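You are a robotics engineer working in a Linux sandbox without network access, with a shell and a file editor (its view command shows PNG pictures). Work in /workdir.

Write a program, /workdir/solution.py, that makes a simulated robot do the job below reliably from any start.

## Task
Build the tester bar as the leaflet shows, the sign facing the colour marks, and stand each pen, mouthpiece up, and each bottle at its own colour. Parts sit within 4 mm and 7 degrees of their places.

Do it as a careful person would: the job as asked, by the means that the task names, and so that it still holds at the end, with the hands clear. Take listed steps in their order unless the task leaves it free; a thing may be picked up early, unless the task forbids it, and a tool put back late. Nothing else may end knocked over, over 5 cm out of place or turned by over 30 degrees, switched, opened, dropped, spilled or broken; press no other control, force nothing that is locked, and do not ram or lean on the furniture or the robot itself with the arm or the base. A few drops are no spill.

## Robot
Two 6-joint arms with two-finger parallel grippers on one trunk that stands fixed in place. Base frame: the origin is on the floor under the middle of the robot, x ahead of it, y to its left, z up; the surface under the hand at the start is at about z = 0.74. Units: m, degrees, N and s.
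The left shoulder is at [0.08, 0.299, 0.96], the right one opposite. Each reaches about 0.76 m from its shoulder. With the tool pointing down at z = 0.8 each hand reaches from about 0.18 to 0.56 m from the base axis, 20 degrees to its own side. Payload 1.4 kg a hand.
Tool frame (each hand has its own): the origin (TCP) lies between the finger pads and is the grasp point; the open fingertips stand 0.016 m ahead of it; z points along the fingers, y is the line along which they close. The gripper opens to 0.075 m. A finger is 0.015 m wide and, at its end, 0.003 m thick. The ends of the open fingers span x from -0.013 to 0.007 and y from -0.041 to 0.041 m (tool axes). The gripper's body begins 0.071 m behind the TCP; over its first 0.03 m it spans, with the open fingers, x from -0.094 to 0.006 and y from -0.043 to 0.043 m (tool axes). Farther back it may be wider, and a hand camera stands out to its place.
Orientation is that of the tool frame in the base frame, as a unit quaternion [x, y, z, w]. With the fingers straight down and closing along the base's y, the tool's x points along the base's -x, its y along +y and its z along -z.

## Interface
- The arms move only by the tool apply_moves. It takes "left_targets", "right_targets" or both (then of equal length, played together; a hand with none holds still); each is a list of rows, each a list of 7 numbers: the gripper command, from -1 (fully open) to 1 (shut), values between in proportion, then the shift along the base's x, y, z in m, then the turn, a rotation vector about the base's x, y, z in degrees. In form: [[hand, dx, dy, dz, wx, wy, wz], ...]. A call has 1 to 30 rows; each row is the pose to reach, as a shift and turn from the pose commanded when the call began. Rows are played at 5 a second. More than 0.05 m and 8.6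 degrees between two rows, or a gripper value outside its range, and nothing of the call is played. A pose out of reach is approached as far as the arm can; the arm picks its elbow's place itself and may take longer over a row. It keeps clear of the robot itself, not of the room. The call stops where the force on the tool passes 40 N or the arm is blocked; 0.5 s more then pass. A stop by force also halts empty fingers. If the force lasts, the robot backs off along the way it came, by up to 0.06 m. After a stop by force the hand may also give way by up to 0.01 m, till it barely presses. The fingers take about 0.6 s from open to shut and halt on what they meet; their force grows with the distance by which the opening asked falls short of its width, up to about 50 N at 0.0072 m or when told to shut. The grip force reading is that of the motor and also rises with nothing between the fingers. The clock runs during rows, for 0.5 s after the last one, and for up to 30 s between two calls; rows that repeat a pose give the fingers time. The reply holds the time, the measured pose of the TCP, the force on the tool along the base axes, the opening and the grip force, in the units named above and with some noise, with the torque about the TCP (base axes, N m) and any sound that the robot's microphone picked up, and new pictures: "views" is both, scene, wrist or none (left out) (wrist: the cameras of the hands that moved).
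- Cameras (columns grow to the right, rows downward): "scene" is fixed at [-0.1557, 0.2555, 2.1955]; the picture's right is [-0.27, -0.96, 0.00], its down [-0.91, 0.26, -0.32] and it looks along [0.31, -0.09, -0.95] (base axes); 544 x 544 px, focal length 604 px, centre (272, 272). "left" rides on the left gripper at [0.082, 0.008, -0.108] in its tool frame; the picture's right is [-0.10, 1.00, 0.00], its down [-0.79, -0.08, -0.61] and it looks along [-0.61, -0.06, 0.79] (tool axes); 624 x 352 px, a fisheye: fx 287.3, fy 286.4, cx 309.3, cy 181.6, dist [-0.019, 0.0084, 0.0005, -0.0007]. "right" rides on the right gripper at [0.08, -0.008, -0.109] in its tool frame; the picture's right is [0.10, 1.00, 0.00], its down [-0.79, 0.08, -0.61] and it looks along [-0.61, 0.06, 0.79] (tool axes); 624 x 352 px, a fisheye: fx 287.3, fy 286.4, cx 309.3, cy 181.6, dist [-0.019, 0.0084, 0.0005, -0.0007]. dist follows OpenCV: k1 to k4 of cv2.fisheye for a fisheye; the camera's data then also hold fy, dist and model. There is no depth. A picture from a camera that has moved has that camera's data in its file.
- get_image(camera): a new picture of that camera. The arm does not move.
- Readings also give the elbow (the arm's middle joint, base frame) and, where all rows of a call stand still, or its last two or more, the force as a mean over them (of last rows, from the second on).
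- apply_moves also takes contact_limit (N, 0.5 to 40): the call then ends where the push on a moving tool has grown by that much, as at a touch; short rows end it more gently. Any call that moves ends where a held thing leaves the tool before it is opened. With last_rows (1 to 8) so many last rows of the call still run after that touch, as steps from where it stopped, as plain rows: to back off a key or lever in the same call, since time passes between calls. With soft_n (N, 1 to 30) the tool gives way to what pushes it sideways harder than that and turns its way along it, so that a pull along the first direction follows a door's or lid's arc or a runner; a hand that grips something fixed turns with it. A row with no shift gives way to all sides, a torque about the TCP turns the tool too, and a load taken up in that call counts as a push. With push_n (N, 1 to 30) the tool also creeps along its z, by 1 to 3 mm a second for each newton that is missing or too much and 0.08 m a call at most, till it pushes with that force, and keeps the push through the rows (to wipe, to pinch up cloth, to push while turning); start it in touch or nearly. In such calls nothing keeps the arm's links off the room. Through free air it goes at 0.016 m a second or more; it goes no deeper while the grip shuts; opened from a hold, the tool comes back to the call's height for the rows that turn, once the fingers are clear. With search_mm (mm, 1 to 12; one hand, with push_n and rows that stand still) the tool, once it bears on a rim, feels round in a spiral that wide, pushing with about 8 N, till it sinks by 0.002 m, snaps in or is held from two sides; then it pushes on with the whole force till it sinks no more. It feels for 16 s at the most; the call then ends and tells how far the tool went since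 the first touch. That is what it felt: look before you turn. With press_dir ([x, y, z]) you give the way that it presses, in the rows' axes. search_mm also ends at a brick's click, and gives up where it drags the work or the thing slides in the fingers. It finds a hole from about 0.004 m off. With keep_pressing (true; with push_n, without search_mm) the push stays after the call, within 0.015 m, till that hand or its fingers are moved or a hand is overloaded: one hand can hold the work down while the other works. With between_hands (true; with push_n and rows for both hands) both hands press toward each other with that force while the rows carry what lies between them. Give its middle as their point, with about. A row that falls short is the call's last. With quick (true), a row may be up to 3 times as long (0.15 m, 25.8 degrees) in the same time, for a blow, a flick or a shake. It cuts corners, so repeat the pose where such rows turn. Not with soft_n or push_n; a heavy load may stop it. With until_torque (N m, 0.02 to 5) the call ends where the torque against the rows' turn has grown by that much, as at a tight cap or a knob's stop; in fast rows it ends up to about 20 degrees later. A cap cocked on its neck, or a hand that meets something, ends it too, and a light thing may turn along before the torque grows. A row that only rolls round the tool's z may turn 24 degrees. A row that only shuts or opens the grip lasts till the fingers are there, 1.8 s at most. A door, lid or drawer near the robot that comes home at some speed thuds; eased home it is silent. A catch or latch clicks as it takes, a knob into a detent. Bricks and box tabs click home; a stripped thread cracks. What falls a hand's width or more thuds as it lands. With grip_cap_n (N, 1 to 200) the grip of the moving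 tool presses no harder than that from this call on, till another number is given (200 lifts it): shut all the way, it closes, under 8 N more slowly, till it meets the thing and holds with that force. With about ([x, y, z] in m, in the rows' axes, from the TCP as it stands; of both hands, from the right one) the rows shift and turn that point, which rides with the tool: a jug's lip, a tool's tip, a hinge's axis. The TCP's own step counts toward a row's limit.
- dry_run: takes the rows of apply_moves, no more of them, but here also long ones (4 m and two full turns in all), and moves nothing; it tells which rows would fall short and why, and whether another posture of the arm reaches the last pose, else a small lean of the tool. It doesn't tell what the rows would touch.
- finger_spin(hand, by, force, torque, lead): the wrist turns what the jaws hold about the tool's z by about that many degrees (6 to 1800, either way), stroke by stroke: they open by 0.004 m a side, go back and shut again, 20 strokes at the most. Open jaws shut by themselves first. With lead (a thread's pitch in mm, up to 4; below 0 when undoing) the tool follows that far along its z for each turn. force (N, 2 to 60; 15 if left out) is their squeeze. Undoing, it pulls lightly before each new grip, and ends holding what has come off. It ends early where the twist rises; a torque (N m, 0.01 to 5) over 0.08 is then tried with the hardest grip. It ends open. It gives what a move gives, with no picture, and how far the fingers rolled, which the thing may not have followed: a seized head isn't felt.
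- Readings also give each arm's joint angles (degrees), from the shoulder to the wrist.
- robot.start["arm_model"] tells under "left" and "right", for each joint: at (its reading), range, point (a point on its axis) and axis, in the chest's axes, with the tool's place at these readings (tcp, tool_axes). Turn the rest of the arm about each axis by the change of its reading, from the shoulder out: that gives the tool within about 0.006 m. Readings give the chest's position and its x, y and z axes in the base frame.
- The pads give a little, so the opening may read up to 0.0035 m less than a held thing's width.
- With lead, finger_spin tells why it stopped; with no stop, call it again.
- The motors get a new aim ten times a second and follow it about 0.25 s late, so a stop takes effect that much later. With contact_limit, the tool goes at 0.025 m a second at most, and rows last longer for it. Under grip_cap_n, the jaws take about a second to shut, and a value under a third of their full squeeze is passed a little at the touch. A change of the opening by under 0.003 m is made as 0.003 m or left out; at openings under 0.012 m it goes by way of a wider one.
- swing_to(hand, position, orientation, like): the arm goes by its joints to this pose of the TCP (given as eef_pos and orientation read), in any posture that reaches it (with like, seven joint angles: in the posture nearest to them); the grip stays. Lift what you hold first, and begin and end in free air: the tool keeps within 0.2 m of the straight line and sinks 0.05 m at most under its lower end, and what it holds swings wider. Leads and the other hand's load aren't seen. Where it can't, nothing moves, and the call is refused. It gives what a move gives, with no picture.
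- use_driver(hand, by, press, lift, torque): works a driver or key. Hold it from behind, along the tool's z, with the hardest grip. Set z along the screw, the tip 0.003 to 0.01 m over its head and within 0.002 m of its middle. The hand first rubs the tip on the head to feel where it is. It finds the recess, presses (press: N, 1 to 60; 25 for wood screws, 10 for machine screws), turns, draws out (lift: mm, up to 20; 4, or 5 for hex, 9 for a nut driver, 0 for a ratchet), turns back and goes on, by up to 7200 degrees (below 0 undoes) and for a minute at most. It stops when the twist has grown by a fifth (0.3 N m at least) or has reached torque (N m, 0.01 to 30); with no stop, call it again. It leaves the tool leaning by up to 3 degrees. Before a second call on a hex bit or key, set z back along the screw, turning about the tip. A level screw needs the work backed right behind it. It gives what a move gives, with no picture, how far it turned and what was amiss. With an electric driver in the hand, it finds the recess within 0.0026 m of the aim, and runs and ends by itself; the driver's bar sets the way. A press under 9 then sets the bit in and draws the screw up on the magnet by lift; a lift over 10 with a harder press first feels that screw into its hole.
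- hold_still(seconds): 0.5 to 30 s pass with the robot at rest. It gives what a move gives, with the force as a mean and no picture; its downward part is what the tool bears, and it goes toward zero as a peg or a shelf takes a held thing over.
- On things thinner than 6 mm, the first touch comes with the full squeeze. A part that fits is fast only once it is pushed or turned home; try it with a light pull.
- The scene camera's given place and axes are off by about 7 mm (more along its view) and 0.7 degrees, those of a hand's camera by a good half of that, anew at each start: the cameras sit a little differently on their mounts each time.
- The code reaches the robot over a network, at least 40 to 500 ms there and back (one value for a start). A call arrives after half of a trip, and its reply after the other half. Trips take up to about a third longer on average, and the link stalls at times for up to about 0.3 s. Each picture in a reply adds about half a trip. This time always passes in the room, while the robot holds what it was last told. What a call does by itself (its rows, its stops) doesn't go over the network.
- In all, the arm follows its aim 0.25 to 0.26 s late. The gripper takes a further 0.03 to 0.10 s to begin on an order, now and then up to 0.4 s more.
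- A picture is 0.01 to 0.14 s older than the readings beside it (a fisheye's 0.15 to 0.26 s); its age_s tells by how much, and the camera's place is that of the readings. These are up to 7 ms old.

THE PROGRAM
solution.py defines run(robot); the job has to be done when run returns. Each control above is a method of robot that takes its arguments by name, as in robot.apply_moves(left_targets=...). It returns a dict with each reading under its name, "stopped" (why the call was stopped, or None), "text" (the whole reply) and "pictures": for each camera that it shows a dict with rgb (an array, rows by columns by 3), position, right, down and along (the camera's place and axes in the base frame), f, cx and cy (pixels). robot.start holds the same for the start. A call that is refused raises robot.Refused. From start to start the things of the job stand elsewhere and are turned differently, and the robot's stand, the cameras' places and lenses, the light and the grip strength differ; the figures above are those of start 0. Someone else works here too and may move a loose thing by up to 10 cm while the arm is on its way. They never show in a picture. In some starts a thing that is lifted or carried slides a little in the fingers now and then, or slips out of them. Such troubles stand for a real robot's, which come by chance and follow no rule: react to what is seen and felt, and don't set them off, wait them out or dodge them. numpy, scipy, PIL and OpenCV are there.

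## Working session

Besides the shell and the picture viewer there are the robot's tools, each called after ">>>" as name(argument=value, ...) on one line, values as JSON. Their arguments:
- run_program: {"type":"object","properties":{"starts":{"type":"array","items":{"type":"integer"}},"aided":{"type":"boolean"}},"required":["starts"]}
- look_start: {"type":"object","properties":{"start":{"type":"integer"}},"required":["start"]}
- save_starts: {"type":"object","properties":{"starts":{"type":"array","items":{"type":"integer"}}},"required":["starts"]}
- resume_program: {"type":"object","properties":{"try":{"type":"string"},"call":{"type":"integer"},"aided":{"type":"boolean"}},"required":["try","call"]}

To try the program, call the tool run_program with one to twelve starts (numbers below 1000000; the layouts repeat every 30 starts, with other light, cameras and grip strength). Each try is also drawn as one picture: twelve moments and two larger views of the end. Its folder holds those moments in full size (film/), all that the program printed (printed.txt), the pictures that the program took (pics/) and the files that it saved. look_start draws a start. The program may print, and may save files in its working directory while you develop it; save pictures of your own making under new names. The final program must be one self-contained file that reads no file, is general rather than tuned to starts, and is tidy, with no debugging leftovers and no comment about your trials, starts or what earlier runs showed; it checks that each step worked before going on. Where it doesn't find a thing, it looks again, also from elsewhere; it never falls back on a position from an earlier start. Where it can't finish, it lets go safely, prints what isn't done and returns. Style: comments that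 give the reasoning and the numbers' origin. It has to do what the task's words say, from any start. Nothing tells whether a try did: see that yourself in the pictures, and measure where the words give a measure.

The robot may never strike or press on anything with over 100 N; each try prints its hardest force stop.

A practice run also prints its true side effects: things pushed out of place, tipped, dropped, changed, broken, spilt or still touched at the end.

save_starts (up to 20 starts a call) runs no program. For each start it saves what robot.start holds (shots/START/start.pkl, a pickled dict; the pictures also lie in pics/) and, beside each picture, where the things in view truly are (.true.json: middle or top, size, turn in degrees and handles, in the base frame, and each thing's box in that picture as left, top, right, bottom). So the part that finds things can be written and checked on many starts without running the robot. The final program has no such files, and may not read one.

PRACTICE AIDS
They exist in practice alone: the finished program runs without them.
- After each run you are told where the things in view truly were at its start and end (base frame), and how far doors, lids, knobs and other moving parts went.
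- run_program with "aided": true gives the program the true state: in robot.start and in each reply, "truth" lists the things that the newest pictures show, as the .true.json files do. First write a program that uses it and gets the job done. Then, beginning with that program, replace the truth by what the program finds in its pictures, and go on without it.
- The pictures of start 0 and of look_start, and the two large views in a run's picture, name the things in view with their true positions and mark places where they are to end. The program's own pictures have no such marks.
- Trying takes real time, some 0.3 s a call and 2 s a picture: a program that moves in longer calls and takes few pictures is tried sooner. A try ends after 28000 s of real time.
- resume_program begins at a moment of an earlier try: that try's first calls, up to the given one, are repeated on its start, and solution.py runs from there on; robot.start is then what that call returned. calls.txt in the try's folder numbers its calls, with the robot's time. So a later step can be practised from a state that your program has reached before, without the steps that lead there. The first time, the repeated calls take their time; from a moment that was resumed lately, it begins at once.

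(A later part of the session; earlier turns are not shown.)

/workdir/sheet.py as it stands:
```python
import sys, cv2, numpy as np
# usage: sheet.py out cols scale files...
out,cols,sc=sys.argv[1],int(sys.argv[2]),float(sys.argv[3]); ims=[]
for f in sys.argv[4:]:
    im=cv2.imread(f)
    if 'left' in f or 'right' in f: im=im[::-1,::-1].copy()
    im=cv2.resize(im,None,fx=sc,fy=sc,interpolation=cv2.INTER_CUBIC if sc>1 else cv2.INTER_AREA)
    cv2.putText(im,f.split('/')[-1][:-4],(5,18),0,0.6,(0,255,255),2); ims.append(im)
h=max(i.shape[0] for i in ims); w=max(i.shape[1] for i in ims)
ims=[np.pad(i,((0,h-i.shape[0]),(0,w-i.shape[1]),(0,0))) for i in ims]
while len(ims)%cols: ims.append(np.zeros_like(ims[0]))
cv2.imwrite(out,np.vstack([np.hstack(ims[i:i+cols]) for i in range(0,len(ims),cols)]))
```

```bash
cd /workdir; cat src/50_plan.py
```

```text
# ---------------------------------------------------------------- ways to handle each kind of part

# Heights from the base's top, as the cameras see them. Parts come to rest on its rims 1 mm above that.
SLOT_FLOOR, PEN_FLOOR, BOTTLE_FLOOR, RIM = -13.5, -5.0, -9.5, 1.0
SHELF_LEVEL, FORK = SLOT_FLOOR + PANEL_BODY, PANEL_TOP - PANEL_BODY


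class Kind:
    """How a kind of part is gripped and brought to its seat. Lengths are given in mm.

    Gates are the heights over the seat at which the part has to enter something; ends are its
    points that do so; sides are the headings, in the seat's frame, along which it is best watched."""

    def __init__(self, width, opening, grasps, lift, gates, sides, ends=((0, 0, 0),), spins=(0,), seat_spins=(0,), tips=(0,)):
        self.width, self.opening, self.sides = width * MM, opening * MM, np.array(sides)
        self.gates, self.ends = np.array(gates) * MM, np.array(ends) * MM
        self.grasps = [hand(np.array(point) * MM, yaw, pitch) for _, point, yaw, pitch in grasps]
        self.picks, self.puts = list(itertools.product(spins, tips)), seat_spins
        self.pick_costs = np.array([[grasp[0] + tip / 6 for _, tip in self.picks] for grasp in grasps])
        self.put_costs = np.array([(min(abs(spin), 180 - spin) / 20) ** 2 for spin in self.puts])
        self.pick_poses = np.array([[self.pick_way(grasp, *pick, lift * MM) for pick in self.picks] for grasp in self.grasps])
        self.put_poses = np.array([[self.put_way(grasp, spin) for spin in self.puts] for grasp in self.grasps])

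    @staticmethod
    def pick_way(grasp, spin, tip, lift):
        """Tool poses in the part's frame: standing off, at the part, holding it, having drawn it out.

        A sign beyond the upright hand's reach is tipped toward the robot, about its block's front edge."""
        edge = shift(0, -25 * MM, -6 * MM)
        tipped = edge @ turn("x", tip) @ inverse(edge)
        entry = pose((tipped @ grasp)[:3, :3], grasp[:3, 3])
        poses = [entry @ shift(z=-0.055), entry, tipped @ grasp, tipped @ shift(z=lift) @ grasp]
        return turn("z", spin) @ np.array(poses)

    def put_way(self, grasp, spin):
        """Tool poses in the seat's frame: hovering, at the first gate, home, withdrawn."""
        poses = [shift(z=self.gates[0] + 0.025) @ grasp, shift(z=self.gates[0]) @ grasp, grasp, grasp @ shift(z=-0.05)]
        return turn("z", spin) @ np.array(poses)


# A grasp is its cost, the TCP in the part's frame, and the hand's heading and pitch there. The heights
# keep the fingertips, 17 mm on, clear of the base (panel), the table (shelf), the shelf (pen) and the bottle's
# shoulder. A bottle is taken by its cap, as the fingers' wide roots then pass over the pen behind it.
ROUND = dict(sides=(120, 150, 60, 30), spins=range(0, 360, 12), seat_spins=(0, -10, 10, -22, 22))
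LONG = [(-SLOT_X, 0, 0), (SLOT_X, 0, 0)]
KINDS = {
    "side panel": Kind(6, 26, [((pitch / 45) ** 2, (0, -4, 46), yaw, pitch) for yaw in (90, -90) for pitch in (0, 15, 30, 45)],
                       lift=35, gates=[RIM - SLOT_FLOOR], sides=(0, 180), ends=[(0, -30, 0), (0, 30, 0)]),
    "shelf": Kind(42, 62, [((pitch / 35) ** 2, (0, 0, 6.5), 0, pitch) for pitch in (0, 15, 30, -15, -30)],
                  lift=30, gates=[TAB_TOP - PANEL_BODY], sides=(90, -90), ends=LONG, spins=(0, 180), seat_spins=(0, 180)),
    "sign": Kind(4, 26, [((pitch / 35) ** 2, (0, 0, 78), yaw, pitch) for yaw in (0, 180) for pitch in range(-45, 46, 15)],
                 lift=30, gates=[FORK + NOTCH, FORK, NOTCH], sides=(90, -90), ends=LONG, tips=range(0, 31, 3)),
    "pen": Kind(14, 32, [(((pitch - 30) / 22) ** 2, (0, 0, 95), 90, pitch) for pitch in range(25, 66, 5)],
                lift=45, gates=[SHELF_LEVEL + 6 - PEN_FLOOR, RIM - PEN_FLOOR], **ROUND),
    "bottle": Kind(14.6, 30, [(((pitch - 40) / 20) ** 2, (0, 0, 60.5), 90, pitch) for pitch in (32, 40, 48, -20)],
                   lift=30, gates=[RIM - BOTTLE_FLOOR], **ROUND),
}

Plan = collections.namedtuple("Plan", "cost arm grasp pick put")
NO_PLAN = Plan(np.inf, None, 0, 0, 0)

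# The base is too wide for the fingers. They go 5 mm into two bottle holes, or into one and before the front edge.
BASE_GRIPS = [(opening * MM, hand(np.array([x, y, -5]) * MM, yaw + flip, pitch) @ shift(z=-0.016), cost + (pitch - 15) ** 2 / 900)
              for xs, y, yaw, opening, cost in (((-40, 0, 40), BOTTLE_ROW, 90, 75, 0), ((-80, -40, 0, 40, 80), -52, 0, 36, 0.5))
              for x in xs for flip in (0, 180) for pitch in (0, 18, 36)]


class Planner(Rig):
    """Chooses the arm and the grasp for each part, and where the base is to lie for all of them."""

    def __init__(self, robot):
        super().__init__(robot)
        self.shunned = collections.Counter()  # extra cost of the grasps that went wrong

    def seat(self, part):
        """The part's place in the base's frame, as the leaflet shows it."""
        if part.name == "side panel":
            place = (SLOT_X * (2 * self.bench.panels.index(part) - 1), SLOT_Y, SLOT_FLOOR)
        elif part.name == "shelf":
            place = (0, SLOT_Y + TAB_Y, SHELF_LEVEL)
        elif part.name == "sign":
            place = (0, SLOT_Y + FORK_Y, SHELF_LEVEL - NOTCH)
        else:
            row = (PEN_ROW, PEN_FLOOR) if part.name == "pen" else (BOTTLE_ROW, BOTTLE_FLOOR)
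            place = (PITCH * (list(COLOURS).index(part.colour) - 2), *row)
        return shift(*np.array(place) * MM)

    def penalty(self, arm, postures, opening, obstacles):
        """Cost of passing near things; some grasps are meant to come within 4 mm of the table."""
        least = min(self.clearance(arm, q, opening, obstacles, floor=TABLE_Z - 0.01) for q in postures)
        return np.inf if least < 2.5 * MM else max(0, 1 - least / (14 * MM)) ** 2 * 5

    def picks(self, part):
        """Postures and costs of taking a part, by arm, grasp and pick. A part in hand keeps its grasp."""
        kind = KINDS[part.name]
        postures = np.array([arm.solve(part.world @ kind.pick_poses) for arm in self.arms])
        costs = strain(postures).max(-1) + kind.pick_costs
        for k, arm in enumerate(self.arms):
            costs[k] += np.array([self.shunned[part, arm, grasp] for grasp in range(len(kind.grasps))])[:, None]
            if arm.held is part:
                costs[:], costs[k, arm.plan.grasp, 0] = np.inf, 0
                break
            if arm.held:
                costs[k] = np.inf
        return postures, costs

    def choose(self, part, seat=None):
        """The cheapest way to take a part and, given a seat, to bring it there. Room is only checked for the favourites."""
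        kind = KINDS[part.name]
        obstacles = self.obstacles([part] + [part.parent] * (part.parent is not self.bench.base))
        pick_postures, pick_costs = self.picks(part)
        put_postures = np.array([arm.solve((part.world if seat is None else seat) @ kind.put_poses) for arm in self.arms])
        put_costs = strain(put_postures).max(-1) + kind.put_costs
        postures, costs, checked = (pick_postures, put_postures), (pick_costs, put_costs), set()
        if any(arm.held is part for arm in self.arms):
            checked.update((0, *index) for index in np.ndindex(pick_costs.shape))
        if seat is None:
            put_costs[:] = 0
            checked.update((1, *index) for index in np.ndindex(put_costs.shape))
        while True:
            total = pick_costs.min(-1) + put_costs.min(-1)
            k, grasp = np.unravel_index(total.argmin(), total.shape)
            if total[k, grasp] == np.inf:
                return NO_PLAN
            best = [(stage, k, grasp, costs[stage][k, grasp].argmin()) for stage in (0, 1)]
            if checked.issuperset(best):
                return Plan(total[k, grasp], self.arms[k], grasp, best[0][3], best[1][3])
            stage, *index = next(option for option in best if option not in checked)
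            costs[stage][tuple(index)] += self.penalty(self.arms[k], postures[stage][tuple(index)], kind.opening, obstacles)
            checked.add((stage, *index))

    def rehearse(self, parts, base_pose, skip=()):
        """Cost of bringing these parts to the base if it lay there, and some bottles stood elsewhere."""
        base = self.bench.base
        kept = [(node, (node.parent, node.local, node.lost)) for node in [base, *parts, *skip]]
        base.local, total = inverse(base.parent.world) @ base_pose, 0.0
        for bottle in skip:
            bottle.lost = True
        for part in parts:
            if part not in skip and not part.lost and total < np.inf:
                total += self.choose(part, base_pose @ self.seat(part)).cost
                part.parent, part.local = base, self.seat(part)
        for node, state in kept:
            node.parent, node.local, node.lost = state
        return total

    def outline(self, root):
        """Points round a thing's shadow on the table."""
        corners = np.vstack([apply(body.world, body.corners)[:, :2] for body in self.bench.family(root)])
        corners = corners[ConvexHull(corners).vertices]
        return np.vstack([np.linspace(a, b, int(np.linalg.norm(b - a) / 0.01) + 1, endpoint=False)
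                          for a, b in zip(corners, np.roll(corners, -1, 0))])

    @staticmethod
    def base_gaps(poses, points):
        """Distances of points on the table from the base's outline, for each of its poses."""
        local = (points - poses[:, None, :2, 3]) @ poses[:, :2, :2]
        beyond = np.abs(local) - (0.13, 0.06)
        return np.linalg.norm(np.maximum(beyond, 0), axis=-1) + np.minimum(beyond.max(-1), 0)

    def plan_slide(self, parts):
        """The poses through which to slide the base to a good place, and the bottles that are in its way."""
        bench, now = self.bench, self.bench.base.world
        axes = [c + 0.015 * np.arange(min((low - c) // 0.015, 0), max((high - c) // 0.015, 0) + 1)
                for c, low, high in zip(now[:2, 3], (0.27, -0.08), (0.54, 0.36))] + [yaw_of(now) + np.arange(0, 360, 7.5)]
        poses = np.array([flat(*place, now[2, 3]) for place in itertools.product(*axes)])
        start = np.abs(poses - now).sum((1, 2)).argmin()
        standing = [root for root in bench.standing() if root is not bench.base]
        bottles = [root for root in standing if root.name == "bottle"]
        points = np.vstack([self.outline(root) for root in standing if root not in bottles])
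        # A bottle that only the steep grasp can take has to be stood elsewhere first, wherever the base goes.
        awkward = [bottle for bottle in bottles if self.choose(bottle).cost > 9]
        bottles = [bottle for bottle in bottles if bottle not in awkward]
        gap = np.concatenate([self.base_gaps(some, points).min(1) for some in np.array_split(poses, 60)])
        bottle_gaps = self.base_gaps(poses, np.reshape([bottle.world[:2, 3] for bottle in bottles], (-1, 2))) - BOTTLE_RADIUS * MM
        # The dragged base strays by about a centimetre. Its middle has to stay well on the table.
        free = (gap > min(6 * MM, gap[start] - MM)) & (bench.over_table(poses[:, :2, 3]) > min(0.05, bench.over_table(now[:2, 3]) - MM))
        toll = 1 + 12 * np.maximum(1 - gap / 0.02, 0) ** 2 + 2 * (bottle_gaps < 0.02).sum(1)
        grid = np.arange(len(poses)).reshape([len(axis) for axis in axes])
        links = []
        for step in itertools.product((-1, 0, 1), repeat=3):
            inner = tuple(slice(max(k, 0), n + min(k, 0)) for k, n in zip(step[:2], grid.shape))
            a, b = grid[inner].ravel(), np.roll(grid, step, (0, 1, 2))[inner].ravel()
            links.append(np.c_[a, b, np.linalg.norm(step) * (toll[a] + toll[b]) / 2][free[a] & free[b] & (a != b)])
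        a, b, length = np.vstack(links).T
        lengths, before = dijkstra(coo_matrix((length, (a.astype(int), b.astype(int))), (len(poses),) * 2),
                                   indices=start, return_predecessors=True)
        # Where it is to stay, all of its holes have to be over the table, and the marks toward the robot.
        holes = poses @ np.array([[x, y, 0, 1] for x in (-0.11, 0.11) for y in (-0.03, 0.04)]).T
        goals = np.flatnonzero((lengths < np.inf) & (poses[:, 0, 1] > 0) & (poses[:, 0, 3] < 0.5)
                               & (bench.over_table(holes[:, :2].transpose(0, 2, 1)).min(1) > 0))
        costs = 0.06 * lengths[goals] + 1.5 * (bottle_gaps[goals] < 0.035).sum(1) + 3 * np.maximum(1 - gap[goals] / 0.03, 0)
        for part in [part for part in parts if part not in awkward and not part.lost]:
            kind, seats = KINDS[part.name], poses[goals] @ self.seat(part)
            cheapest = np.full(len(goals), np.inf)
            for arm, picks in zip(self.arms, self.picks(part)[1].min(-1)):
                for grasp in np.flatnonzero(picks < picks.min() + 2):
                    q = arm.solve(seats[:, None, None] @ kind.put_poses[grasp, :, ::2])
                    cheapest = np.minimum(cheapest, picks[grasp] + (strain(q).max(-1) + kind.put_costs).min(1))
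            goals, costs = goals[cheapest < np.inf], (costs + cheapest)[cheapest < np.inf]
        # So far only reach was weighed; the best of these places are rehearsed with all that stands around.
        tried, options = [], []
        for goal in goals[np.argsort(costs)]:
            if len(options) == 3 or len(tried) == 40:
                break
            if any(np.all(np.less(apart(poses[goal], other), (0.025, 10))) for other in tried):
                continue
            tried.append(poses[goal])
            way = [goal]
            while way[0] != start:
                way.insert(0, before[way[0]])
            blocking = awkward + [bottle for bottle, gaps in zip(bottles, bottle_gaps[way].T)
                                  if len(way) > 1 and (gaps.min() < min(0.016, gaps[0] - MM) or gaps[-1] < 0.025)]
            cost = self.rehearse(parts, poses[goal], blocking) + 0.06 * lengths[goal] + 2.5 * len(blocking)
            if cost < np.inf:
                options.append((cost, poses[way], blocking))
        if not options:
            raise Trouble("there is no place for the base from which all parts can be reached")
        return min(options, key=lambda option: option[0])[1:]

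    def plan_stroke(self, way):
        """The grip that takes the base farthest along its way: the arm, the opening, the grip, the poses."""
        obstacles, options = self.obstacles([self.bench.base]), []
        for arm, (opening, grip, cost) in itertools.product([arm for arm in self.arms if not arm.held], BASE_GRIPS):
            q = arm.solve(np.r_[[way[0] @ shift(z=0.045) @ grip], way @ grip])
            good = np.cumprod((joint_room(q) > 6) & (np.abs(q[:, 4] - 90) < 40)).sum()
            if good > 2:
                options.append((good - 2 * cost - 2 * strain(q[:good]).mean(), good, arm, opening, grip, q))
        best = (-np.inf,)
        for merit, good, arm, opening, grip, q in sorted(options, key=lambda option: -option[0]):
            if merit > best[0]:
                # What stands on the base rides along, so it only counts at the first pose.
                clear = next((k for k in range(good) if self.clearance(
                    arm, q[k], opening, obstacles if k < 2 else self.obstacles(self.bench.family(self.bench.base))) < 6 * MM), good)
                if clear > 2 and merit - good + clear > best[0]:
                    best = (merit - good + clear, arm, opening, grip, way[:clear - 1])
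        if len(best) == 1:
            raise Trouble("no hand can get a hold of the base")
        return best[1:]
```

```bash
cd /workdir; sed -n 1,260p src/60_job.py
```

```text
# ---------------------------------------------------------------- the job

GRIPPED = spread((1, 0.4, 1), (0.4, 0.7, 0.4))  # in the tool's frame: the pads fix all but their own plane
SLIDING = spread((5, 0.3, 5), (0.5, 7, 0.5))
ASTRAY = spread((4, 4, 6), (4, 4, 2))  # of a part that has missed its seat
CLEAR_GAIN = 0.13  # a wrong pose can win some edges by chance, but hardly so large a share
WHOLE_TABLE = (0.47, 0.13), (0.32, 0.65)  # the middle and the reach of a search, wider than the hands reach
OVERVIEWS = [("right", 10), ("right", 45), ("left", 25), ("left", -20)]  # headings that together cover the table


class Seating:
    """Lowers a held part to a place in a thing's frame, through the gates on the way.

    The joints stick and jump by about a millimetre, and the chamfers catch 1.4 mm. So at each gate the
    part is aimed by picture and touched down, and lifted and aimed again if it does not enter."""

    def __init__(self, job, arm, root, place):
        self.job, self.arm, self.root, self.place = job, arm, root, place
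        self.part, self.kind, self.watcher = arm.held, KINDS[arm.held.name], None

    @property
    def ends(self):
        """The points that have to enter, in the tool's frame."""
        return apply(self.part.local, self.kind.ends)

    def sway(self, height):
        """How far the parts that guide this one at a height have moved sideways from their own seats."""
        bench, seat = self.job.bench, self.job.seat
        if self.part in (bench.shelf, bench.sign):
            guides = [(panel, (0, 0, PANEL_BODY * MM)) for panel in bench.panels]
        elif self.part in bench.pens and height > 0.03:
            guides = [(bench.shelf, (self.place[0, 3], 0, 0))]
        else:
            return np.zeros(3)
        shifts = [apply(guide.world, point) - apply(bench.base.world @ seat(guide), point) for guide, point in guides]
        return np.clip(np.mean(shifts, 0), -2 * MM, 2 * MM) * (1, 1, 0)

    def goal(self, height=0.0):
        return shift(*self.sway(height) + (0, 0, height)) @ self.root.world @ self.place

    def tool(self, height):
        return self.goal(height) @ inverse(self.part.local)

    def misses(self, height=0.0):
        return apply(self.part.world, self.kind.ends) - apply(self.goal(height), self.kind.ends)

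    def through(self, gate):
        return self.misses(gate)[:, 2].max() < -2.8 * MM  # deeper than a chamfer

    def observe(self, watched=True):
        """Place the thing that is to take the part, and then the part in the fingers, anew."""
        job, arm, root = self.job, self.arm, self.root
        pictures = [job.picture(eye) for eye in (watched and self.watcher, arm) if eye]
        DEBUG(job.note(self, pictures), end='')
        if root is not job.bench.table and not any([job.find(picture, root) for picture in pictures]):
            root.lost = True
            raise Trouble(f"the {root.name} is not where it was")
        DEBUG('' if root is job.bench.table else f" base {job.shares[None]:.2f}", end='')
        job.bench.loosen(self.part, 0.2 * GRIPPED, arm.tool)
        for picture in pictures:
            share = job.locate(picture, self.part, None if job.edge_on(picture, self.part) else SLIDING, arm.tool, CLEAR_GAIN)
            DEBUG(f" {share:.2f}", end='')
        DEBUG('', job.report(self.part))

    def enter(self, gate):
        """Bring the part through one gate."""
        arm = self.arm
        for attempt in range(12):
            # From the third try on the aim spirals outward, in case the pictures mislead by a little.
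            aside = 0.3 * MM * max(attempt - 1, 0) * np.array([np.cos(2.4 * attempt), np.sin(2.4 * attempt), 0])
            for look in range(3):
                arm.settle(shift(*aside) @ self.tool(gate + 3.5 * MM), self.ends, MM)
                self.observe(look == 0)
                if np.linalg.norm((self.misses(gate) - aside)[:, :2], axis=1).max() < 1.2 * MM:
                    break
            if np.linalg.norm(self.misses(gate), axis=1).max() > 0.014:
                raise Trouble(f"the {label(self.part)} or the {self.root.name} has moved")
            arm.creep(self.ends, apply(self.goal(gate - 4 * MM), self.kind.ends) + aside)
            DEBUG("  creep", round(gate / MM), (self.misses(gate) / MM).round(1).tolist())
            if not self.through(gate) and np.linalg.norm(self.misses(gate)[:, :2], axis=1).max() < 4 * MM:
                # 2 N work a part off a chamfer, and are too little to push the base away.
                arm.press(shift(z=-3 * MM - self.misses(gate)[:, 2].mean()) @ arm.tool, self.ends.mean(0), 2, 1)
                DEBUG("  press", round(gate / MM), (self.misses(gate) / MM).round(1).tolist())
            if self.through(gate):
                return
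            arm.relax()
            arm.line(shift(z=4 * MM) @ arm.tool)
        raise Trouble(f"the {label(self.part)} does not go in")

    def lower(self, gates):
        """Bring the part home, and make sure of it, as only then it stays standing when the fingers open."""
        for gate in gates:
            if not self.through(gate):
                self.enter(gate)
        if not len(gates):
            self.arm.settle(self.tool(3 * MM), self.ends)
        for force in (1, 2.5, 4):
            if self.misses()[:, 2].max() > 1.2 * MM:
                self.arm.press(self.tool(-0.5 * MM), self.ends.mean(0), force)
                DEBUG("  push", (self.misses() / MM).round(1).tolist())
        self.arm.relax()
        if len(gates):
            self.observe()
            if self.misses()[:, 2].max() > 3.5 * MM:
                raise Trouble(f"the {label(self.part)} does not go home")


class Job(Planner):
    """The steps of the job, each checked by a picture."""

    def __init__(self, robot):
        super().__init__(robot)
        bench = self.bench
        self.parts = [*bench.panels, bench.shelf, bench.sign, *bench.pens, *bench.bottles]  # in the leaflet's order
        self.done, self.inspected = set(), False
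        self.arranged = None  # where the base lay when all parts were found to be in reach
        self.tints = {}

    # ------------------------------------------------------------ finding everything

    def survey(self):
        """Find the things from above, and confirm them with the hands' cameras."""
        bench = self.bench
        for arm in self.arms:  # the fingers in the picture tell how the camera sits
            self.locate(Picture(self.robot.start["pictures"][arm.side], arm.camera), arm.palm)
        for arm in self.arms:
            self.park(arm, 88)
        scene = self.picture()
        doubtful = bench.sweep(scene, *WHOLE_TABLE, 36)
        bench.measure_table(scene)
        for side, yaw in OVERVIEWS:
            if doubtful:
                picture, seen = self.overview(side, yaw, doubtful)
                doubtful = [root for root in doubtful if root not in seen]
                if side == "right":  # the two cameras' casts differ
                    self.note_tints(picture, [part for part in bench.pens + bench.bottles if self.root_of(part) in seen])
                DEBUG("unseen", [label(root) for root in doubtful])
        self.confirm(doubtful)

    def read_colours(self):
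        """Name the pens and the bottles; the right camera looks closer at those that it has hardly seen."""
        for group in (self.bench.pens, self.bench.bottles):
            for part in group:
                for aside in (0, 35, -35):
                    if self.tints.get(part, [0])[0] < 40:
                        self.note_tints(self.look_at(self.root_of(part), self.arms[1], aside=aside), [part])
                if not self.tints[part][0]:
                    raise Trouble(f"a {part.name}'s colour cannot be seen")
        for group in (self.bench.pens, self.bench.bottles):
            for part, name in zip(group, name_colours(np.array([self.tints[part][1] for part in group]))):
                part.paint(name)
            DEBUG([(part.colour, round(self.tints[part][0])) for part in group])

    def overview(self, side, yaw, roots):
        """Look over the table along a heading. Returns the picture and those of the things that it confirms."""
        arm = self.arms[list(SIDES).index(side)]
        self.travel(arm, arm.solve(hand(apply(flat(*shoulder(side)[:2], yaw), (0.23, 0, 1.04)), yaw, 5)))
        picture = self.picture(arm)
        return picture, [root for root in roots if self.in_view(picture, root) and self.find(picture, root)
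                         and self.shares[None] >= SURE]

    def confirm(self, roots):
        """Look at some things from near by. Those that are not there count as lost."""
        for root in roots:
            arm = min(self.arms, key=lambda arm: np.linalg.norm(root.world[:3, 3] - shoulder(arm.side)) + bool(arm.held))
            with contextlib.suppress(Trouble):
                self.look_at(root, arm)

    def hunt(self):
        """Search for the lost things: from above, then with the hands' cameras."""
        bench = self.bench
        for side, yaw in [("scene", 0), *OVERVIEWS, *[(side, yaw - 18) for side, yaw in OVERVIEWS]]:
            if not any(root.lost for root in bench.roots):
                break
            if side == "scene":
                for arm in self.arms:
                    self.park(arm, 88)
                picture, area = self.picture(), WHOLE_TABLE
                for root in bench.standing():  # the closer looks have since corrected the things, but not this camera
                    self.locate(picture, root)
            else:
                picture, _ = self.overview(side, yaw, bench.standing()[1:])
                area = apply(flat(*shoulder(side)[:2], yaw), (0.36, 0, 0))[:2], (0.24, 0.24)
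            self.confirm(bench.sweep(picture, *area, 48))
        if any(root.lost for root in bench.roots):
            raise Trouble("not found: " + ", ".join(label(root) for root in bench.roots if root.lost))

    def note_tints(self, picture, parts):
        """Keep each part's tint from the picture that shows the most of it."""
        for part in parts:
            new = tint(picture, self.bench.bodies(), part, 0)
            self.tints[part] = max(self.tints.get(part, new), new, key=lambda entry: entry[0])

    def root_of(self, part):
        return part if part.parent is self.bench.table else part.parent

    def approach(self, arm, thing, poses):
        """Take the hand through poses in a thing's frame. It looks from each, as someone may move the thing."""
        root, planned = self.root_of(thing), thing.world
        self.travel(arm, arm.solve(planned @ poses[0]))
        for k, T in enumerate(poses):
            if k:
                arm.settle(thing.world @ T, tolerance=3 * MM)
            found = self.find(self.picture(arm), root)
            DEBUG("approach", found, round(self.shares[None], 2), apart(planned, thing.world))
            if not found or np.any(np.greater(apart(planned, thing.world), (0.02, 10))):
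                arm.line(shift(z=0.03) @ arm.tool @ inverse(T) @ poses[0])
                self.look_at(root, arm, self.picture(arm))
                raise Trouble(f"the {label(root)} has moved")

    # ------------------------------------------------------------ the base

    def arrange(self, parts):
        """Slide the base to where the hands can reach all its holes."""
        base = self.bench.base
        way, blocking = self.plan_slide(parts)
        DEBUG("slide", len(way), way[-1][:2, 3].round(3), round(yaw_of(way[-1])), len(blocking))
        for bottle in blocking:
            self.set_aside(bottle, way)
        if len(way) > 1:
            self.stroke(way)
        if np.all(np.less(apart(base.world, way[-1]), (0.03, 12))) and self.rehearse(parts, base.world) < np.inf:
            self.arranged = base.world

    def stroke(self, way):
        """Drag the base along its way, as far as one grip takes it."""
        base = self.bench.base
        arm, opening, grip, poses = self.plan_stroke(way)
        arm.set_grip(opening)
        self.approach(arm, base, [shift(z=0.045) @ grip, shift(z=0.012) @ grip])
        arm.settle(base.world @ grip)
        arm.set_grip(0)
        DEBUG("base width", arm.width, opening)
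        held = inverse(base.world) @ arm.tool
        try:
            if not 0.011 < opening - arm.width < 0.024:  # either grip closes by about 16 mm
                raise Trouble("the fingers missed the base's holes")
            arm.follow(arm.solve(poses[1:] @ held), 0.35)
        finally:
            arm.relax()
            lies = arm.tool @ inverse(held)
            self.bench.stand(base, flat(*lies[:2, 3], yaw_of(lies), base.world[2, 3]), 5, 3)
            arm.set_grip(opening)
            arm.line(shift(z=0.06) @ arm.tool)
        self.look_at(base, arm, self.picture(arm))

    def free_spots(self, thing, way, near):
        """Spots on the table for a thing, off the base's way: those with the most room first, and then the nearest."""
        spots = np.array(list(itertools.product(np.arange(0.28, 0.5, 0.02), np.arange(-0.45, 0.55, 0.02))))
        others = np.vstack([self.outline(root) for root in self.bench.standing() if root is not thing])
        room = np.minimum.reduce([cdist(spots, others).min(1), self.base_gaps(way, spots).min(0), self.bench.over_table(spots)])
        merit = np.minimum(room, 0.09) - 0.1 * np.linalg.norm(spots - near, axis=1)
        return [spots[k] for k in np.argsort(-merit)[:30] if room[k] > 0.04]

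    def set_aside(self, bottle, way):
        """Stand a bottle on a free spot that is easy to reach."""
        bench = self.bench
        for spot in self.free_spots(bottle, way, (0.36, -0.2)):
```

```bash
cd /workdir; sed -n 260,500p src/60_job.py; cat dev/devrun.py; cat lg.py; cat build.py
```

```text
        for spot in self.free_spots(bottle, way, (0.36, -0.2)):
            place = flat(*spot, heading("right", spot) - 90, bench.table.world[2, 3])
            plan = self.choose(bottle, place)
            if plan.arm:
                if not plan.arm.held:
                    self.fetch(bottle, plan)
                return self.put(plan.arm, bench.table, inverse(bench.table.world) @ place, [])
        raise Trouble("there is no free spot for a bottle that is in the way")

    # ------------------------------------------------------------ taking a part

    def fetch(self, part, plan):
        bench, arm, kind = self.bench, plan.arm, KINDS[part.name]
        standoff, entry, held, lifted = kind.pick_poses[plan.grasp, plan.pick]
        _, tip = kind.picks[plan.pick]
        arm.grip = kind.opening
        self.approach(arm, part, [standoff, entry @ shift(z=-0.03)])
        stood = part.world
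        arm.settle(stood @ entry, tolerance=2 * MM)
        if tip:  # the far finger draws the sign's top along
            arm.grip = 0.016
            arm.line(stood @ held, 0.2)
        arm.grip = 0
        arm.send([arm.aim], rest=3)
        DEBUG("width", arm.width)
        if abs(arm.width + 0.8 * MM - kind.width) > 2.2 * MM:
            arm.set_grip(kind.opening)
            arm.line(stood @ standoff)
            raise Trouble(f"the fingers missed the {label(part)}")
        # The pads centre the part and turn it into their plane; within that plane it stays as it stood.
        off = inverse(arm.tool) @ stood @ held
        local = shift(off[0, 3], 0, off[2, 3]) @ turn("y", rotation_vector(off)[1] / DEG) @ inverse(kind.grasps[plan.grasp])
        arm.held, arm.plan = part, plan
        bench.hang(part, arm.joints, arm.tool @ local, np.zeros(6))
        bench.loosen(part, SLIDING if tip else GRIPPED, arm.tool)
        arm.line(shift(*(stood @ (lifted - held))[:3, 3]) @ arm.tool, 0.3)
        self.lift_clear(arm)

    def lift_clear(self, arm):
        """Raise a held part straight out of the tester bar, if it is in it or close over it."""
        base, part = self.bench.base, arm.held
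        foot = apply(inverse(base.world), part.world[:3, 3])
        if np.all(np.abs(foot[:2]) < (0.135, 0.065)):
            rise = self.seat(part)[2, 3] + KINDS[part.name].gates[0] + 0.025 - foot[2]
            if rise > 3 * MM:
                arm.line(shift(z=rise) @ arm.tool, 0.3)

    # ------------------------------------------------------------ putting it in its place

    def report(self, part):
        off = inverse(self.bench.base.world @ self.seat(part)) @ part.world
        return (off[:3, 3] / MM).round(1), (off[:2, 2] / DEG).round(1), round(yaw_of(off), 1), self.true_off(part)

    def post_watcher(self, arm, target, toward, busy):
        """Bring the other hand's camera to where it sees a point. Returns that arm, or None if it cannot."""
        watcher = self.other(arm)
        for q in itertools.islice(self.viewpoints(watcher, target, 0.22, toward, busy), 0, 0 if watcher.held else 4):
            spare, way = self.route(watcher, q)
            if spare > -0.2 * ROOMY:
                watcher.follow(way)
                return watcher
        if min(self.gap(arm, q, watcher.joints.angles) for q in busy) < ROOMY:
            self.park(watcher)
        return None

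    def put(self, arm, root, place, gates):
        """Bring the held part to a place in a thing's frame and let it go there. Returns the arm that watched."""
        part, kind = arm.held, KINDS[arm.held.name]
        plan = self.choose(part, root.world @ place)
        if not plan.arm:
            raise Trouble(f"the {label(part)}'s place is out of reach")
        spin = turn("z", kind.puts[plan.put])
        seating = Seating(self, arm, root, place @ spin)
        planned = seating.goal()
        self.travel(arm, arm.solve(seating.tool(max(gates, default=0) + 0.025)))
        if len(gates):
            seating.watcher = self.post_watcher(arm, seating.goal(gates[0] + 0.01)[:3, 3], yaw_of(root.world) + kind.sides,
                                                arm.solve(planned @ kind.put_poses[plan.grasp, 0]))
        seating.observe()
        if np.any(np.greater(apart(planned, seating.goal()), (0.02, 8))):
            raise Trouble(f"the {root.name} has moved")
        seating.lower(gates)
        # Once let go, a part settles most of the way into its place.
        height, arm.held = abs(seating.misses()[:, 2].mean()), None
        self.bench.hang(part, root, blend(root.world @ place, part.world @ inverse(spin), 0.3), spread((1, 1, max(height / MM, 1)), 1.5))
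        arm.set_grip(kind.opening)
        arm.line(arm.tool @ shift(z=-0.05))
        return seating.watcher

    def mount(self, part):
        """Bring a part to its seat, and see that it sits there."""
        base = self.bench.base
        plan = self.choose(part, base.world @ self.seat(part))
        DEBUG("plan", label(part), plan.cost, plan.arm and plan.arm.side, plan[2:])
        if not plan.arm:
            self.arranged = None
            raise Trouble(f"the {label(part)} is out of reach")
        self.shunned[part, plan.arm, plan.grasp] += 0.7  # another try then takes another grasp
        if not plan.arm.held:
            self.fetch(part, plan)
        watcher = self.put(plan.arm, base, self.seat(part), KINDS[part.name].gates)
        self.done.add(part)
        self.check(part, [eye for eye in (watcher, plan.arm) if eye])

    def sits(self, part):
        """Whether a part is in its seat, to within some three quarters of the 4 mm and 7 degrees allowed."""
        off = inverse(self.bench.base.world @ self.seat(part)) @ part.world
        return np.abs(apply(off, part.centre) - part.centre).max() < 3.2 * MM and tilt_of(off) < 6

    def views(self, part, eyes):
        """Pictures of a part on the base: from where some hands are, and then from each of its good sides."""
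        yield from map(self.picture, eyes)
        target = apply(part.world, part.centre + (0, 0, 0.4 * np.ptp(part.corners[:, 2])))
        for side in KINDS[part.name].sides:
            toward = yaw_of(self.bench.base.world) + side
            arm = min(self.arms, key=lambda arm: abs(wrap(heading(arm.side, target) - toward)))
            for q in itertools.islice(self.viewpoints(arm, target, 0.22, toward), 1):
                with contextlib.suppress(Trouble):
                    self.travel(arm, q)
                    yield self.picture(arm)

    def check(self, part, eyes=()):
        """Make sure that a part sits in its seat; if it does not, it is to be done again."""
        seen = 0
        for picture in self.views(part, eyes):
            if self.find(picture, self.bench.base) and not self.edge_on(picture, part):
                share = self.locate(picture, part, ASTRAY, None, CLEAR_GAIN)
                DEBUG("placed", round(share, 2), self.report(part))
                seen += share >= SHOWN
                if share >= SHOWN and self.sits(part):
                    return
                if seen == 2:
                    break
        self.done.discard(part)
        part.lost = not seen
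        raise Trouble(f"the {label(part)} does not sit in its place")

    # ------------------------------------------------------------ the whole

    def inspect(self):
        """Look the finished bar over, as later steps may have disturbed earlier ones."""
        base, shown = self.bench.base, collections.Counter()
        for arm, aside in zip(self.arms, (-25, 25)):
            self.look_at(base, arm, aside=wrap(yaw_of(base.world) + 90 + aside - heading(arm.side, base.world[:3, 3])))
            for part in self.parts:
                shown[part] = np.fmax(shown[part], self.shares[part])
            DEBUG("inspect", [round(self.shares[part], 2) for part in self.parts])
        for part in self.parts:
            if shown[part] < SHOWN or not self.sits(part):
                self.check(part)
        self.inspected = True

    def step(self, parts):
        """Do the next thing that is needed for the first of these parts."""
        bench, base = self.bench, self.bench.base
        if any(root.lost for root in bench.roots):
            self.hunt()
        elif not bench.pens[0].colour:
            self.read_colours()
        elif not parts:
            self.inspect()
        elif parts[0].lost:
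            raise Trouble(f"the {label(parts[0])} is lost")
        elif self.arranged is None:
            for arm in self.arms:
                if arm.held:
                    self.park(arm)
            self.arrange(parts)
        elif np.any(np.greater(apart(self.arranged, base.world), (0.02, 8))) and self.rehearse(parts, base.world) == np.inf:
            self.arranged = base.world  # should sliding it back fail, the parts in reach can still be done
            self.arrange(parts)
        else:
            self.mount(parts[0])

    def recover(self):
        """After a trouble, see what the hands still hold, and take that clear of the base."""
        self.call("hold_still", seconds=0.5)
        for arm in self.arms:
            part = arm.held
            if part and arm.width < KINDS[part.name].width / 2:
                print(f"the {label(part)} has slipped out of the fingers")
                self.bench.hang(part, self.bench.table, part.world, on_table(0, 0))
                arm.held, part.lost = None, True
            elif part:
                self.lift_clear(arm)

    def work(self):
        """Take steps until all is done and inspected, or until one part has used up its tries."""
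        tries = collections.Counter()
        while not self.inspected:
            parts = [part for part in self.parts if part not in self.done]
            tries[len(parts)] += 1
            if tries[len(parts)] > 12:
                return
            try:
                self.step(parts)
            except Trouble as trouble:
                print(trouble)
                with contextlib.suppress(Trouble):
                    self.recover()

    def set_down(self, arm):
        """Lower what a hand holds to a free spot of the table, and let it go there."""
        part = arm.held
        for spot in self.free_spots(part, self.bench.base.world[None], apply(flat(*shoulder(arm.side)[:2], 0), (0.3, 0, 0))[:2]):
            T = flat(*spot, heading(arm.side, spot) - yaw_of(arm.tool) + 180) @ pose(arm.tool[:3, :3])
            T[2, 3] = TABLE_Z + 2 * MM - apply(T, arm.load)[:, 2].min()
            if strain(arm.solve(T)) < np.inf and self.clearance(arm, arm.solve(shift(z=0.02) @ T), 0, self.obstacles(), arm.load) > 0.01:
                self.travel(arm, arm.solve(shift(z=0.06) @ T))
                arm.settle(T)
                arm.held, part.lost = None, True
                arm.set_grip(FULL_OPENING)
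                return arm.line(shift(z=0.1) @ arm.tool)

    def finish(self):
        """Leave the hands empty and clear, and tell what is not done."""
        for arm in self.arms:
            with contextlib.suppress(Trouble):
                if arm.held:
                    self.set_down(arm)
                self.park(arm)
        undone = [label(part) for part in self.parts if part not in self.done]
        print("not done: " + ", ".join(undone) if undone else "all parts are in their places" if self.inspected
              else "all parts were put in their places, but the last look at them failed")


def run(robot):
    job = Job(robot)
    try:
        with contextlib.suppress(Trouble):  # what the first look misses is hunted for later
            job.survey()
        job.work()
    finally:
        job.finish()
"""dev wrapper: logging, checkpoints, overlays"""
import sys,os,json,pickle,time,traceback
sys.path.insert(0,'/workdir/dev')
import sol
from sol import *
from draw import overlay
np.set_printoptions(precision=4,suppress=True,linewidth=200,legacy='1.25')
class Proxy:
    def __init__(s,r): s.r=r; s.n=0; s.start=r.start; s.Refused=r.Refused; s.truth=r.start.get('truth'); s.t=0
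    def __getattr__(s,name):
        f=getattr(s.r,name)
        def g(**k):
            s.n+=1; out=f(**k)
            if out.get('truth'): s.truth=out['truth']
            s.t=out.get('time_s',s.t); s.last=out
            if out.get('stopped'): print('   STOP',s.n)
            for k in out:
                if 'out of reach' in k: print('   SHORT',s.n,out[k])
            return out
        return g
class Dev(Job):
    def __getstate__(s): return {k:v for k,v in s.__dict__.items() if k not in('robot','pend')}
    def flush(s):
        p=getattr(s,'pend',None)
        if p: cv2.imwrite('o%03d.jpg'%p[0],overlay(s.bench,p[1],1.5),[1,88]); s.pend=None
    def picture(s,arm=None):
        s.flush(); p=super().picture(arm); p.n=s.robot.n; p.side=arm and arm.side; s.pend=(s.robot.n,p); print(' [pic %d %s t=%.0f]'%(s.robot.n,arm.side if arm else 'scene',s.robot.t)); return p
    def call(s,name,**k): s.flush(); return super().call(name,**k)
    def save(s,tag):
        s.flush(); s.ncall=s.robot.n; pickle.dump(s,open('ck_%d.pkl'%s.robot.n,'wb')); print('== CK',s.robot.n,tag,'cpu %.0f'%time.process_time(),flush=True)
    def step(s,parts):
        s.save('next '+(label(parts[0]) if parts else 'inspect'))
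        if parts and parts[0].lost and parts[0] not in s.bench.standing()+[r for r in s.bench.roots if r.parent is s.bench.table] and s.stop_lost: raise KeyboardInterrupt
        super().step(parts)
    stop_lost=True
    def note(s,seating,pictures):
        N=s.bench.nodes
        pickle.dump(dict(nodes=[(n.parent and N.index(n.parent),n.local,n.lost,n.colour) for n in N],joints=[(a.joints.readings,a.joints.errors,a.width) for a in s.arms],
            cov=s.bench.covariance.astype('f8'),arm=s.arms.index(seating.arm),part=N.index(seating.part),root=N.index(seating.root),pics=[(p.side,p.n) for p in pictures],truth=s.robot.truth),open('ob_%03d.pkl'%s.robot.n,'wb'))
        return 'obs'
    def true_off(s,part):
        T=s.robot.truth or []; b=[t for t in T if t['name']=='tester bar base']
        key={'side panel':'side panel','shelf':'pen shelf','sign':'sign','pen':'tester pen','bottle':'tester bottle'}[part.name]
        c=[t for t in T if t['name'].endswith(key)]
        if not b or not c: return ''
        W=flat(*b[0]['centre'][:2],b[0]['yaw'],.7605); mid=apply(part.world,part.centre)
        t=min(c,key=lambda t:np.linalg.norm(t['centre']-mid))
        return 'T',((apply(inverse(W),t['centre'])-apply(s.seat(part),part.centre))/MM).round().astype(int).tolist(),t.get('tilt')
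    def true(s,name):
        return [t for t in s.robot.truth or [] if name in t['name']]
def begin(robot,ck=None):
    sys.stdout=open('out.txt','w',buffering=1); R=Proxy(robot)
    if ck: J=pickle.load(open(ck,'rb')); J.robot=R; R.n=J.ncall
    else: J=Dev(R)
    return J
def refresh(J):
    """give a pickled job the current shapes"""
    B=J.bench; N=Bench()
    for a,b in zip(B.nodes,N.nodes):
        if a.solids:
            a.solids=b.solids; a.samples=b.samples; a.corners=b.corners; a.hull=b.hull; a.centre=b.centre; a.radius=b.radius; a.__dict__.pop('skin',None)
            if a.colour: a.paint(a.colour)
    for arm in J.arms:
        for n,sol_ in [(arm.palm,palm_shape())]+[(f,finger_shape(k)) for k,f in arm.fingers.items()]:
            n.solids=sol_; n.samples=np.vstack([s.samples for s in sol_])

def whole(robot,ck=None):
    J=begin(robot,ck); t=time.time()
    try:
        if ck: refresh(J)
        else: J.survey()
        J.work(); print('DONE',len(J.done),J.inspected); J.save('worked'); J.finish()
    except BaseException: traceback.print_exc(file=sys.stdout)
    J.save('end'); print('wall %.0f'%(time.time()-t))
import sys,re
run,a,b=sys.argv[1],int(sys.argv[2]),int(sys.argv[3])
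if '_' not in run: run=run.replace('.','_start')
n=0; out=''
for l in open(f'/workdir/runs/{run}/out.txt'):
    m=re.match(r' \[pic (\d+) (\w)',l) or re.match(r'== CK (\d+) ()',l)
    if m: n=int(m[1])
    if not a<=n<=b or re.match(r'(left|right)_|time_s',l): continue
    if m and m[2]: out+=f'#{m[1]}{m[2]} '; continue
    if 'jump?' in l and len(sys.argv)<5:
        out+=re.sub(r' +jump\?.*','',l.rstrip()); continue
    l=re.sub(r'(\d\.\d{3})\d+',r'\1',l); l=re.sub(r'array|[(),\']|observe \w+ |True ','',l); l=re.sub(r' +',' ',l).replace('[ ','[').replace(' ]',']').replace('. ',' ').replace('.]',']')
    out+=l[:230].rstrip()+'\n'
print(out)
import glob,sys
src=''.join(open(f).read() for f in sorted(glob.glob('/workdir/src/*.py')))
open('/workdir/dev/sol.py','w').write(src)
if len(sys.argv)>1:
    open('/workdir/solution.py','w').write(src+(open(sys.argv[1]).read() if sys.argv[1]!='final' else ''))
```

```bash
cd /workdir; for s in 21; do echo "=== $s"; grep -n "== CK" runs/018_start$s/out.txt | head -30; done; python3 lg.py 018.21 0 2000 | sed -n 1,200p | cut -c1-200 | tail -90
```

```text
=== 21
11:== CK 13 next side panel cpu 38
17:== CK 19 next side panel cpu 39
25:== CK 27 next side panel cpu 48
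33:== CK 40 next side panel cpu 55
57:== CK 63 next side panel cpu 60
80:== CK 91 next shelf cpu 65
104:== CK 118 next sign cpu 71
114:== CK 140 next sign cpu 77
150:== CK 198 next sign cpu 87
162:== CK 198 end cpu 87
[blue 224 red 251 yellow 716 green 214 brown 732]
== CK 19 next side panel cpu 39
slide 5 [0.446 0.227] -112 0
#22l approach 1.0 0.016 0.957
#24l approach 0.92 0.057 1.612
#26l the base has moved
== CK 27 next side panel cpu 48
slide 10 [0.428 0.241] -102 0
#30l approach 0.98 0.001 0.708
#32l approach 0.97 0.001 0.852
base width 0.061 0.075
#40l == CK 40 next side panel cpu 55
plan side panel 0.155 left 1 0 0
#42l approach 0.87 0.004 0.706
#44l approach 0.84 0.005 0.666
width 0.005
#50r #51l obs base 0.93 0.82 0.76 [0.3 -3.8 42.9] [0 0.1] 0.8 T [0 -3 42] 0
#53r #54l obs base 0.92 0.89 0.77 [-0.6 -0 17.9] [0 0] 0.4 T [0 0 18] 0
 creep 14 [[-0.3 -0.1 -1.8] [-0.4 -0.1 -2.6]]
 press 14 [[-1.2 -0.0 -5.9] [-1.2 0.0 -6.6]]
 push [[-0.4 0.3 0.2] [-0.4 0.4 -0.3]]
#59r #60l obs base 0.88 0.86 0.77 [-0.2 -0.1 0.6] [-0.2 0.4] 0.1 T [-1 1 1] 0
#63r placed 0.89 [-0.4 -0.2 -0.5] [0.1 0.3] 0.3 T [-1 1 0] 0
== CK 63 next side panel cpu 60
plan side panel 0.008 left 0 0 0
#65l approach 0.83 0.001 0.207
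#67l approach 0.82 0.001 0.207
width 0.005
#75r #76l obs base 0.93 0.91 0.80 [-2.2 -2.2 24.8] [-0.1 -1.9] 0.2 T [-3 -4 25] 2
#82r #83l obs base 0.95 0.91 0.78 [-0.4 0.9 18.9] [-0.1 -0.1] 0.2 T [-1 1 19] 0
 creep 14 [[0.1 0.1 -3.2] [0.2 0.2 -4.0]]
 push [[1.0 0.5 0.4] [1.1 0.6 0.3]]
#87r #88l obs base 0.95 0.81 0.86 [-0.2 0.1 0.7] [-0 0.2] 0.1 T [-1 1 1] 0
#91r placed 0.85 [-0.2 0.2 -0] [-0.3 -0] -0.3 T [-1 0 0] 0
== CK 91 next shelf cpu 65
plan shelf 0.233 left 0 1 1
#93l approach 0.95 0.004 0.932
#95l approach 0.95 0.005 1.054
width 0.041
#101r #102l obs base 0.88 0.74 0.87 [-0.7 0.8 39.6] [-0 -0.5] 180.0 T [-1 2 40] 0
#108r #109l obs base 0.93 0.71 0.90 [-0.2 0.7 15.4] [0.4 -0.2] 179.9 T [-1 2 16] 1
 creep 12 [[-0.7 -0.7 -3.4] [-0.1 -0.9 -2.6]]
 press 12 [[-2.0 1.1 -8.3] [-0.9 0.8 -5.5]]
 push [[-1.4 0.8 -0.4] [-1.6 0.9 -0.2]]
#114r #115l obs base 0.95 0.77 0.93 [0.1 -1.2 0.5] [0 0.6] 179.9 T [-1 0 1] 1
#118r placed 0.82 [0.1 -0.7 -0.1] [0.3 -0.4] 0.1 T [-1 0 0] 0
== CK 118 next sign cpu 71
plan sign 3.232 left 1 2 0
#121l approach 0.72 0.001 0.744
#123l approach 0.68 0.002 0.847
width 0.003
#135l obs base 0.84 0.94 [7.6 7.8 56.8] [-3.2 -0.7] 0.6 T [-18 8 59] 0
something holds the left hand back
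== CK 140 next sign cpu 77
plan sign 0.500 left 1 0 0
#142l obs base 0.85 0.95 [1.7 6.2 56.1] [-0.5 -0.1] 0.0 T [-22 7 60] 3
#149l obs base 0.84 0.97 [1.5 4.7 38.2] [-0.1 -0.4] -0.3 T [-21 5 43] 3
#153l obs base 0.83 0.99 [0.8 0.5 37.4] [0.1 -0.2] -0.3 T [-22 2 43] 3
#155l obs base 0.84 0.70 [0.6 -0.7 37.5] [0.3 -0.3] -0.0 T [-23 0 43] 3
 creep 34 [[1.0 -0.5 -0.7] [0.7 -0.4 -2.7]]
 press 34 [[-0.9 -4.3 -7.3] [-1.6 -4.1 -6.5]]
#164l obs base 0.84 0.82 [-0.1 -0.4 27.7] [-0.2 0.6] 0.1 T [-24 1 34] 2
 creep 26 [[2.7 -1.1 -0.1] [2.1 -0.9 1.0]]
 press 26 [[3.3 -1.0 -2.4] [2.0 -0.7 -2.4]]
#171l obs base 0.84 0.98 [-1.5 0.6 29.4] [0.3 -0] -0.0 T [-26 2 36] 2
#178l obs base 0.83 0.94 [-0.3 -0 29.2] [0.3 -0.3] 0.0 T [-24 0 36] 2
 creep 26 [[-0.0 -0.3 -0.1] [-0.2 -0.3 -1.3]]
 press 26 [[-1.8 -2.4 -8.8] [-1.6 -2.4 -7.5]]
#185l obs base 0.85 0.97 [0.8 -0.2 10.5] [0.2 0.2] -0.2 T [-23 0 17] 2
 creep 8 [[0.6 0.2 -0.0] [0.9 0.1 -1.1]]
 press 8 [[-1.8 -2.2 -7.8] [-1.7 -2.2 -6.0]]
 push [[-0.6 1.1 -1.2] [-0.5 1.1 -2.2]]
#190l obs base 0.84 0.99 [-0.2 -1.2 -1.3] [0.5 0.3] -0.2 T [-24 0 5] 2
#193l #195l placed 0.32 [-0.1 -0.6 -1] [0.9 0.5] 0.1 T [-17 0 -12] 13
#197r the sign does not sit in its place
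== CK 198 next sign cpu 87
Traceback most recent call last:
 File "/workdir/dev/devrun.py" line 72 in whole
 J.work; printDONElenJ.doneJ.inspected; J.saveworked; J.finish
 ~~~~~~^^
 File "/workdir/dev/sol.py" line 1986 in work
 self.stepparts
 ~~~~~~~~~^^^^^^^
 File "/workdir/dev/devrun.py" line 33 in step
 if parts and parts[0].lost and parts[0] not in s.bench.standing+[r for r in s.bench.roots if r.parent is s.bench.table] and s.stop_lost: raise KeyboardInterrupt
 ^^^^^^^^^^^^^^^^^^^^^^^
KeyboardInterrupt
== CK 198 end cpu 87
wall 823
```

```bash
cd /workdir; ls runs/018_start21 | head -50 | tr '\n' ' '; python3 sheet.py /tmp/a.jpg 2 0.75 runs/018_start21/o121.jpg runs/018_start21/o123.jpg runs/018_start21/o135.jpg runs/018_start21/o149.jpg runs/018_start21/o190.jpg runs/018_start21/o195.jpg
```

```text
calls.txt ck_118.pkl ck_13.pkl ck_140.pkl ck_19.pkl ck_198.pkl ck_27.pkl ck_40.pkl ck_63.pkl ck_91.pkl film film.png o003.jpg o005.jpg o007.jpg o009.jpg o011.jpg o013.jpg o015.jpg o017.jpg o019.jpg o022.jpg o024.jpg o026.jpg o030.jpg o032.jpg o040.jpg o042.jpg o044.jpg o050.jpg o051.jpg o053.jpg o054.jpg o059.jpg o060.jpg o063.jpg o065.jpg o067.jpg o075.jpg o076.jpg o082.jpg o083.jpg o087.jpg o088.jpg o091.jpg o093.jpg o095.jpg o101.jpg o102.jpg o108.jpg 
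```

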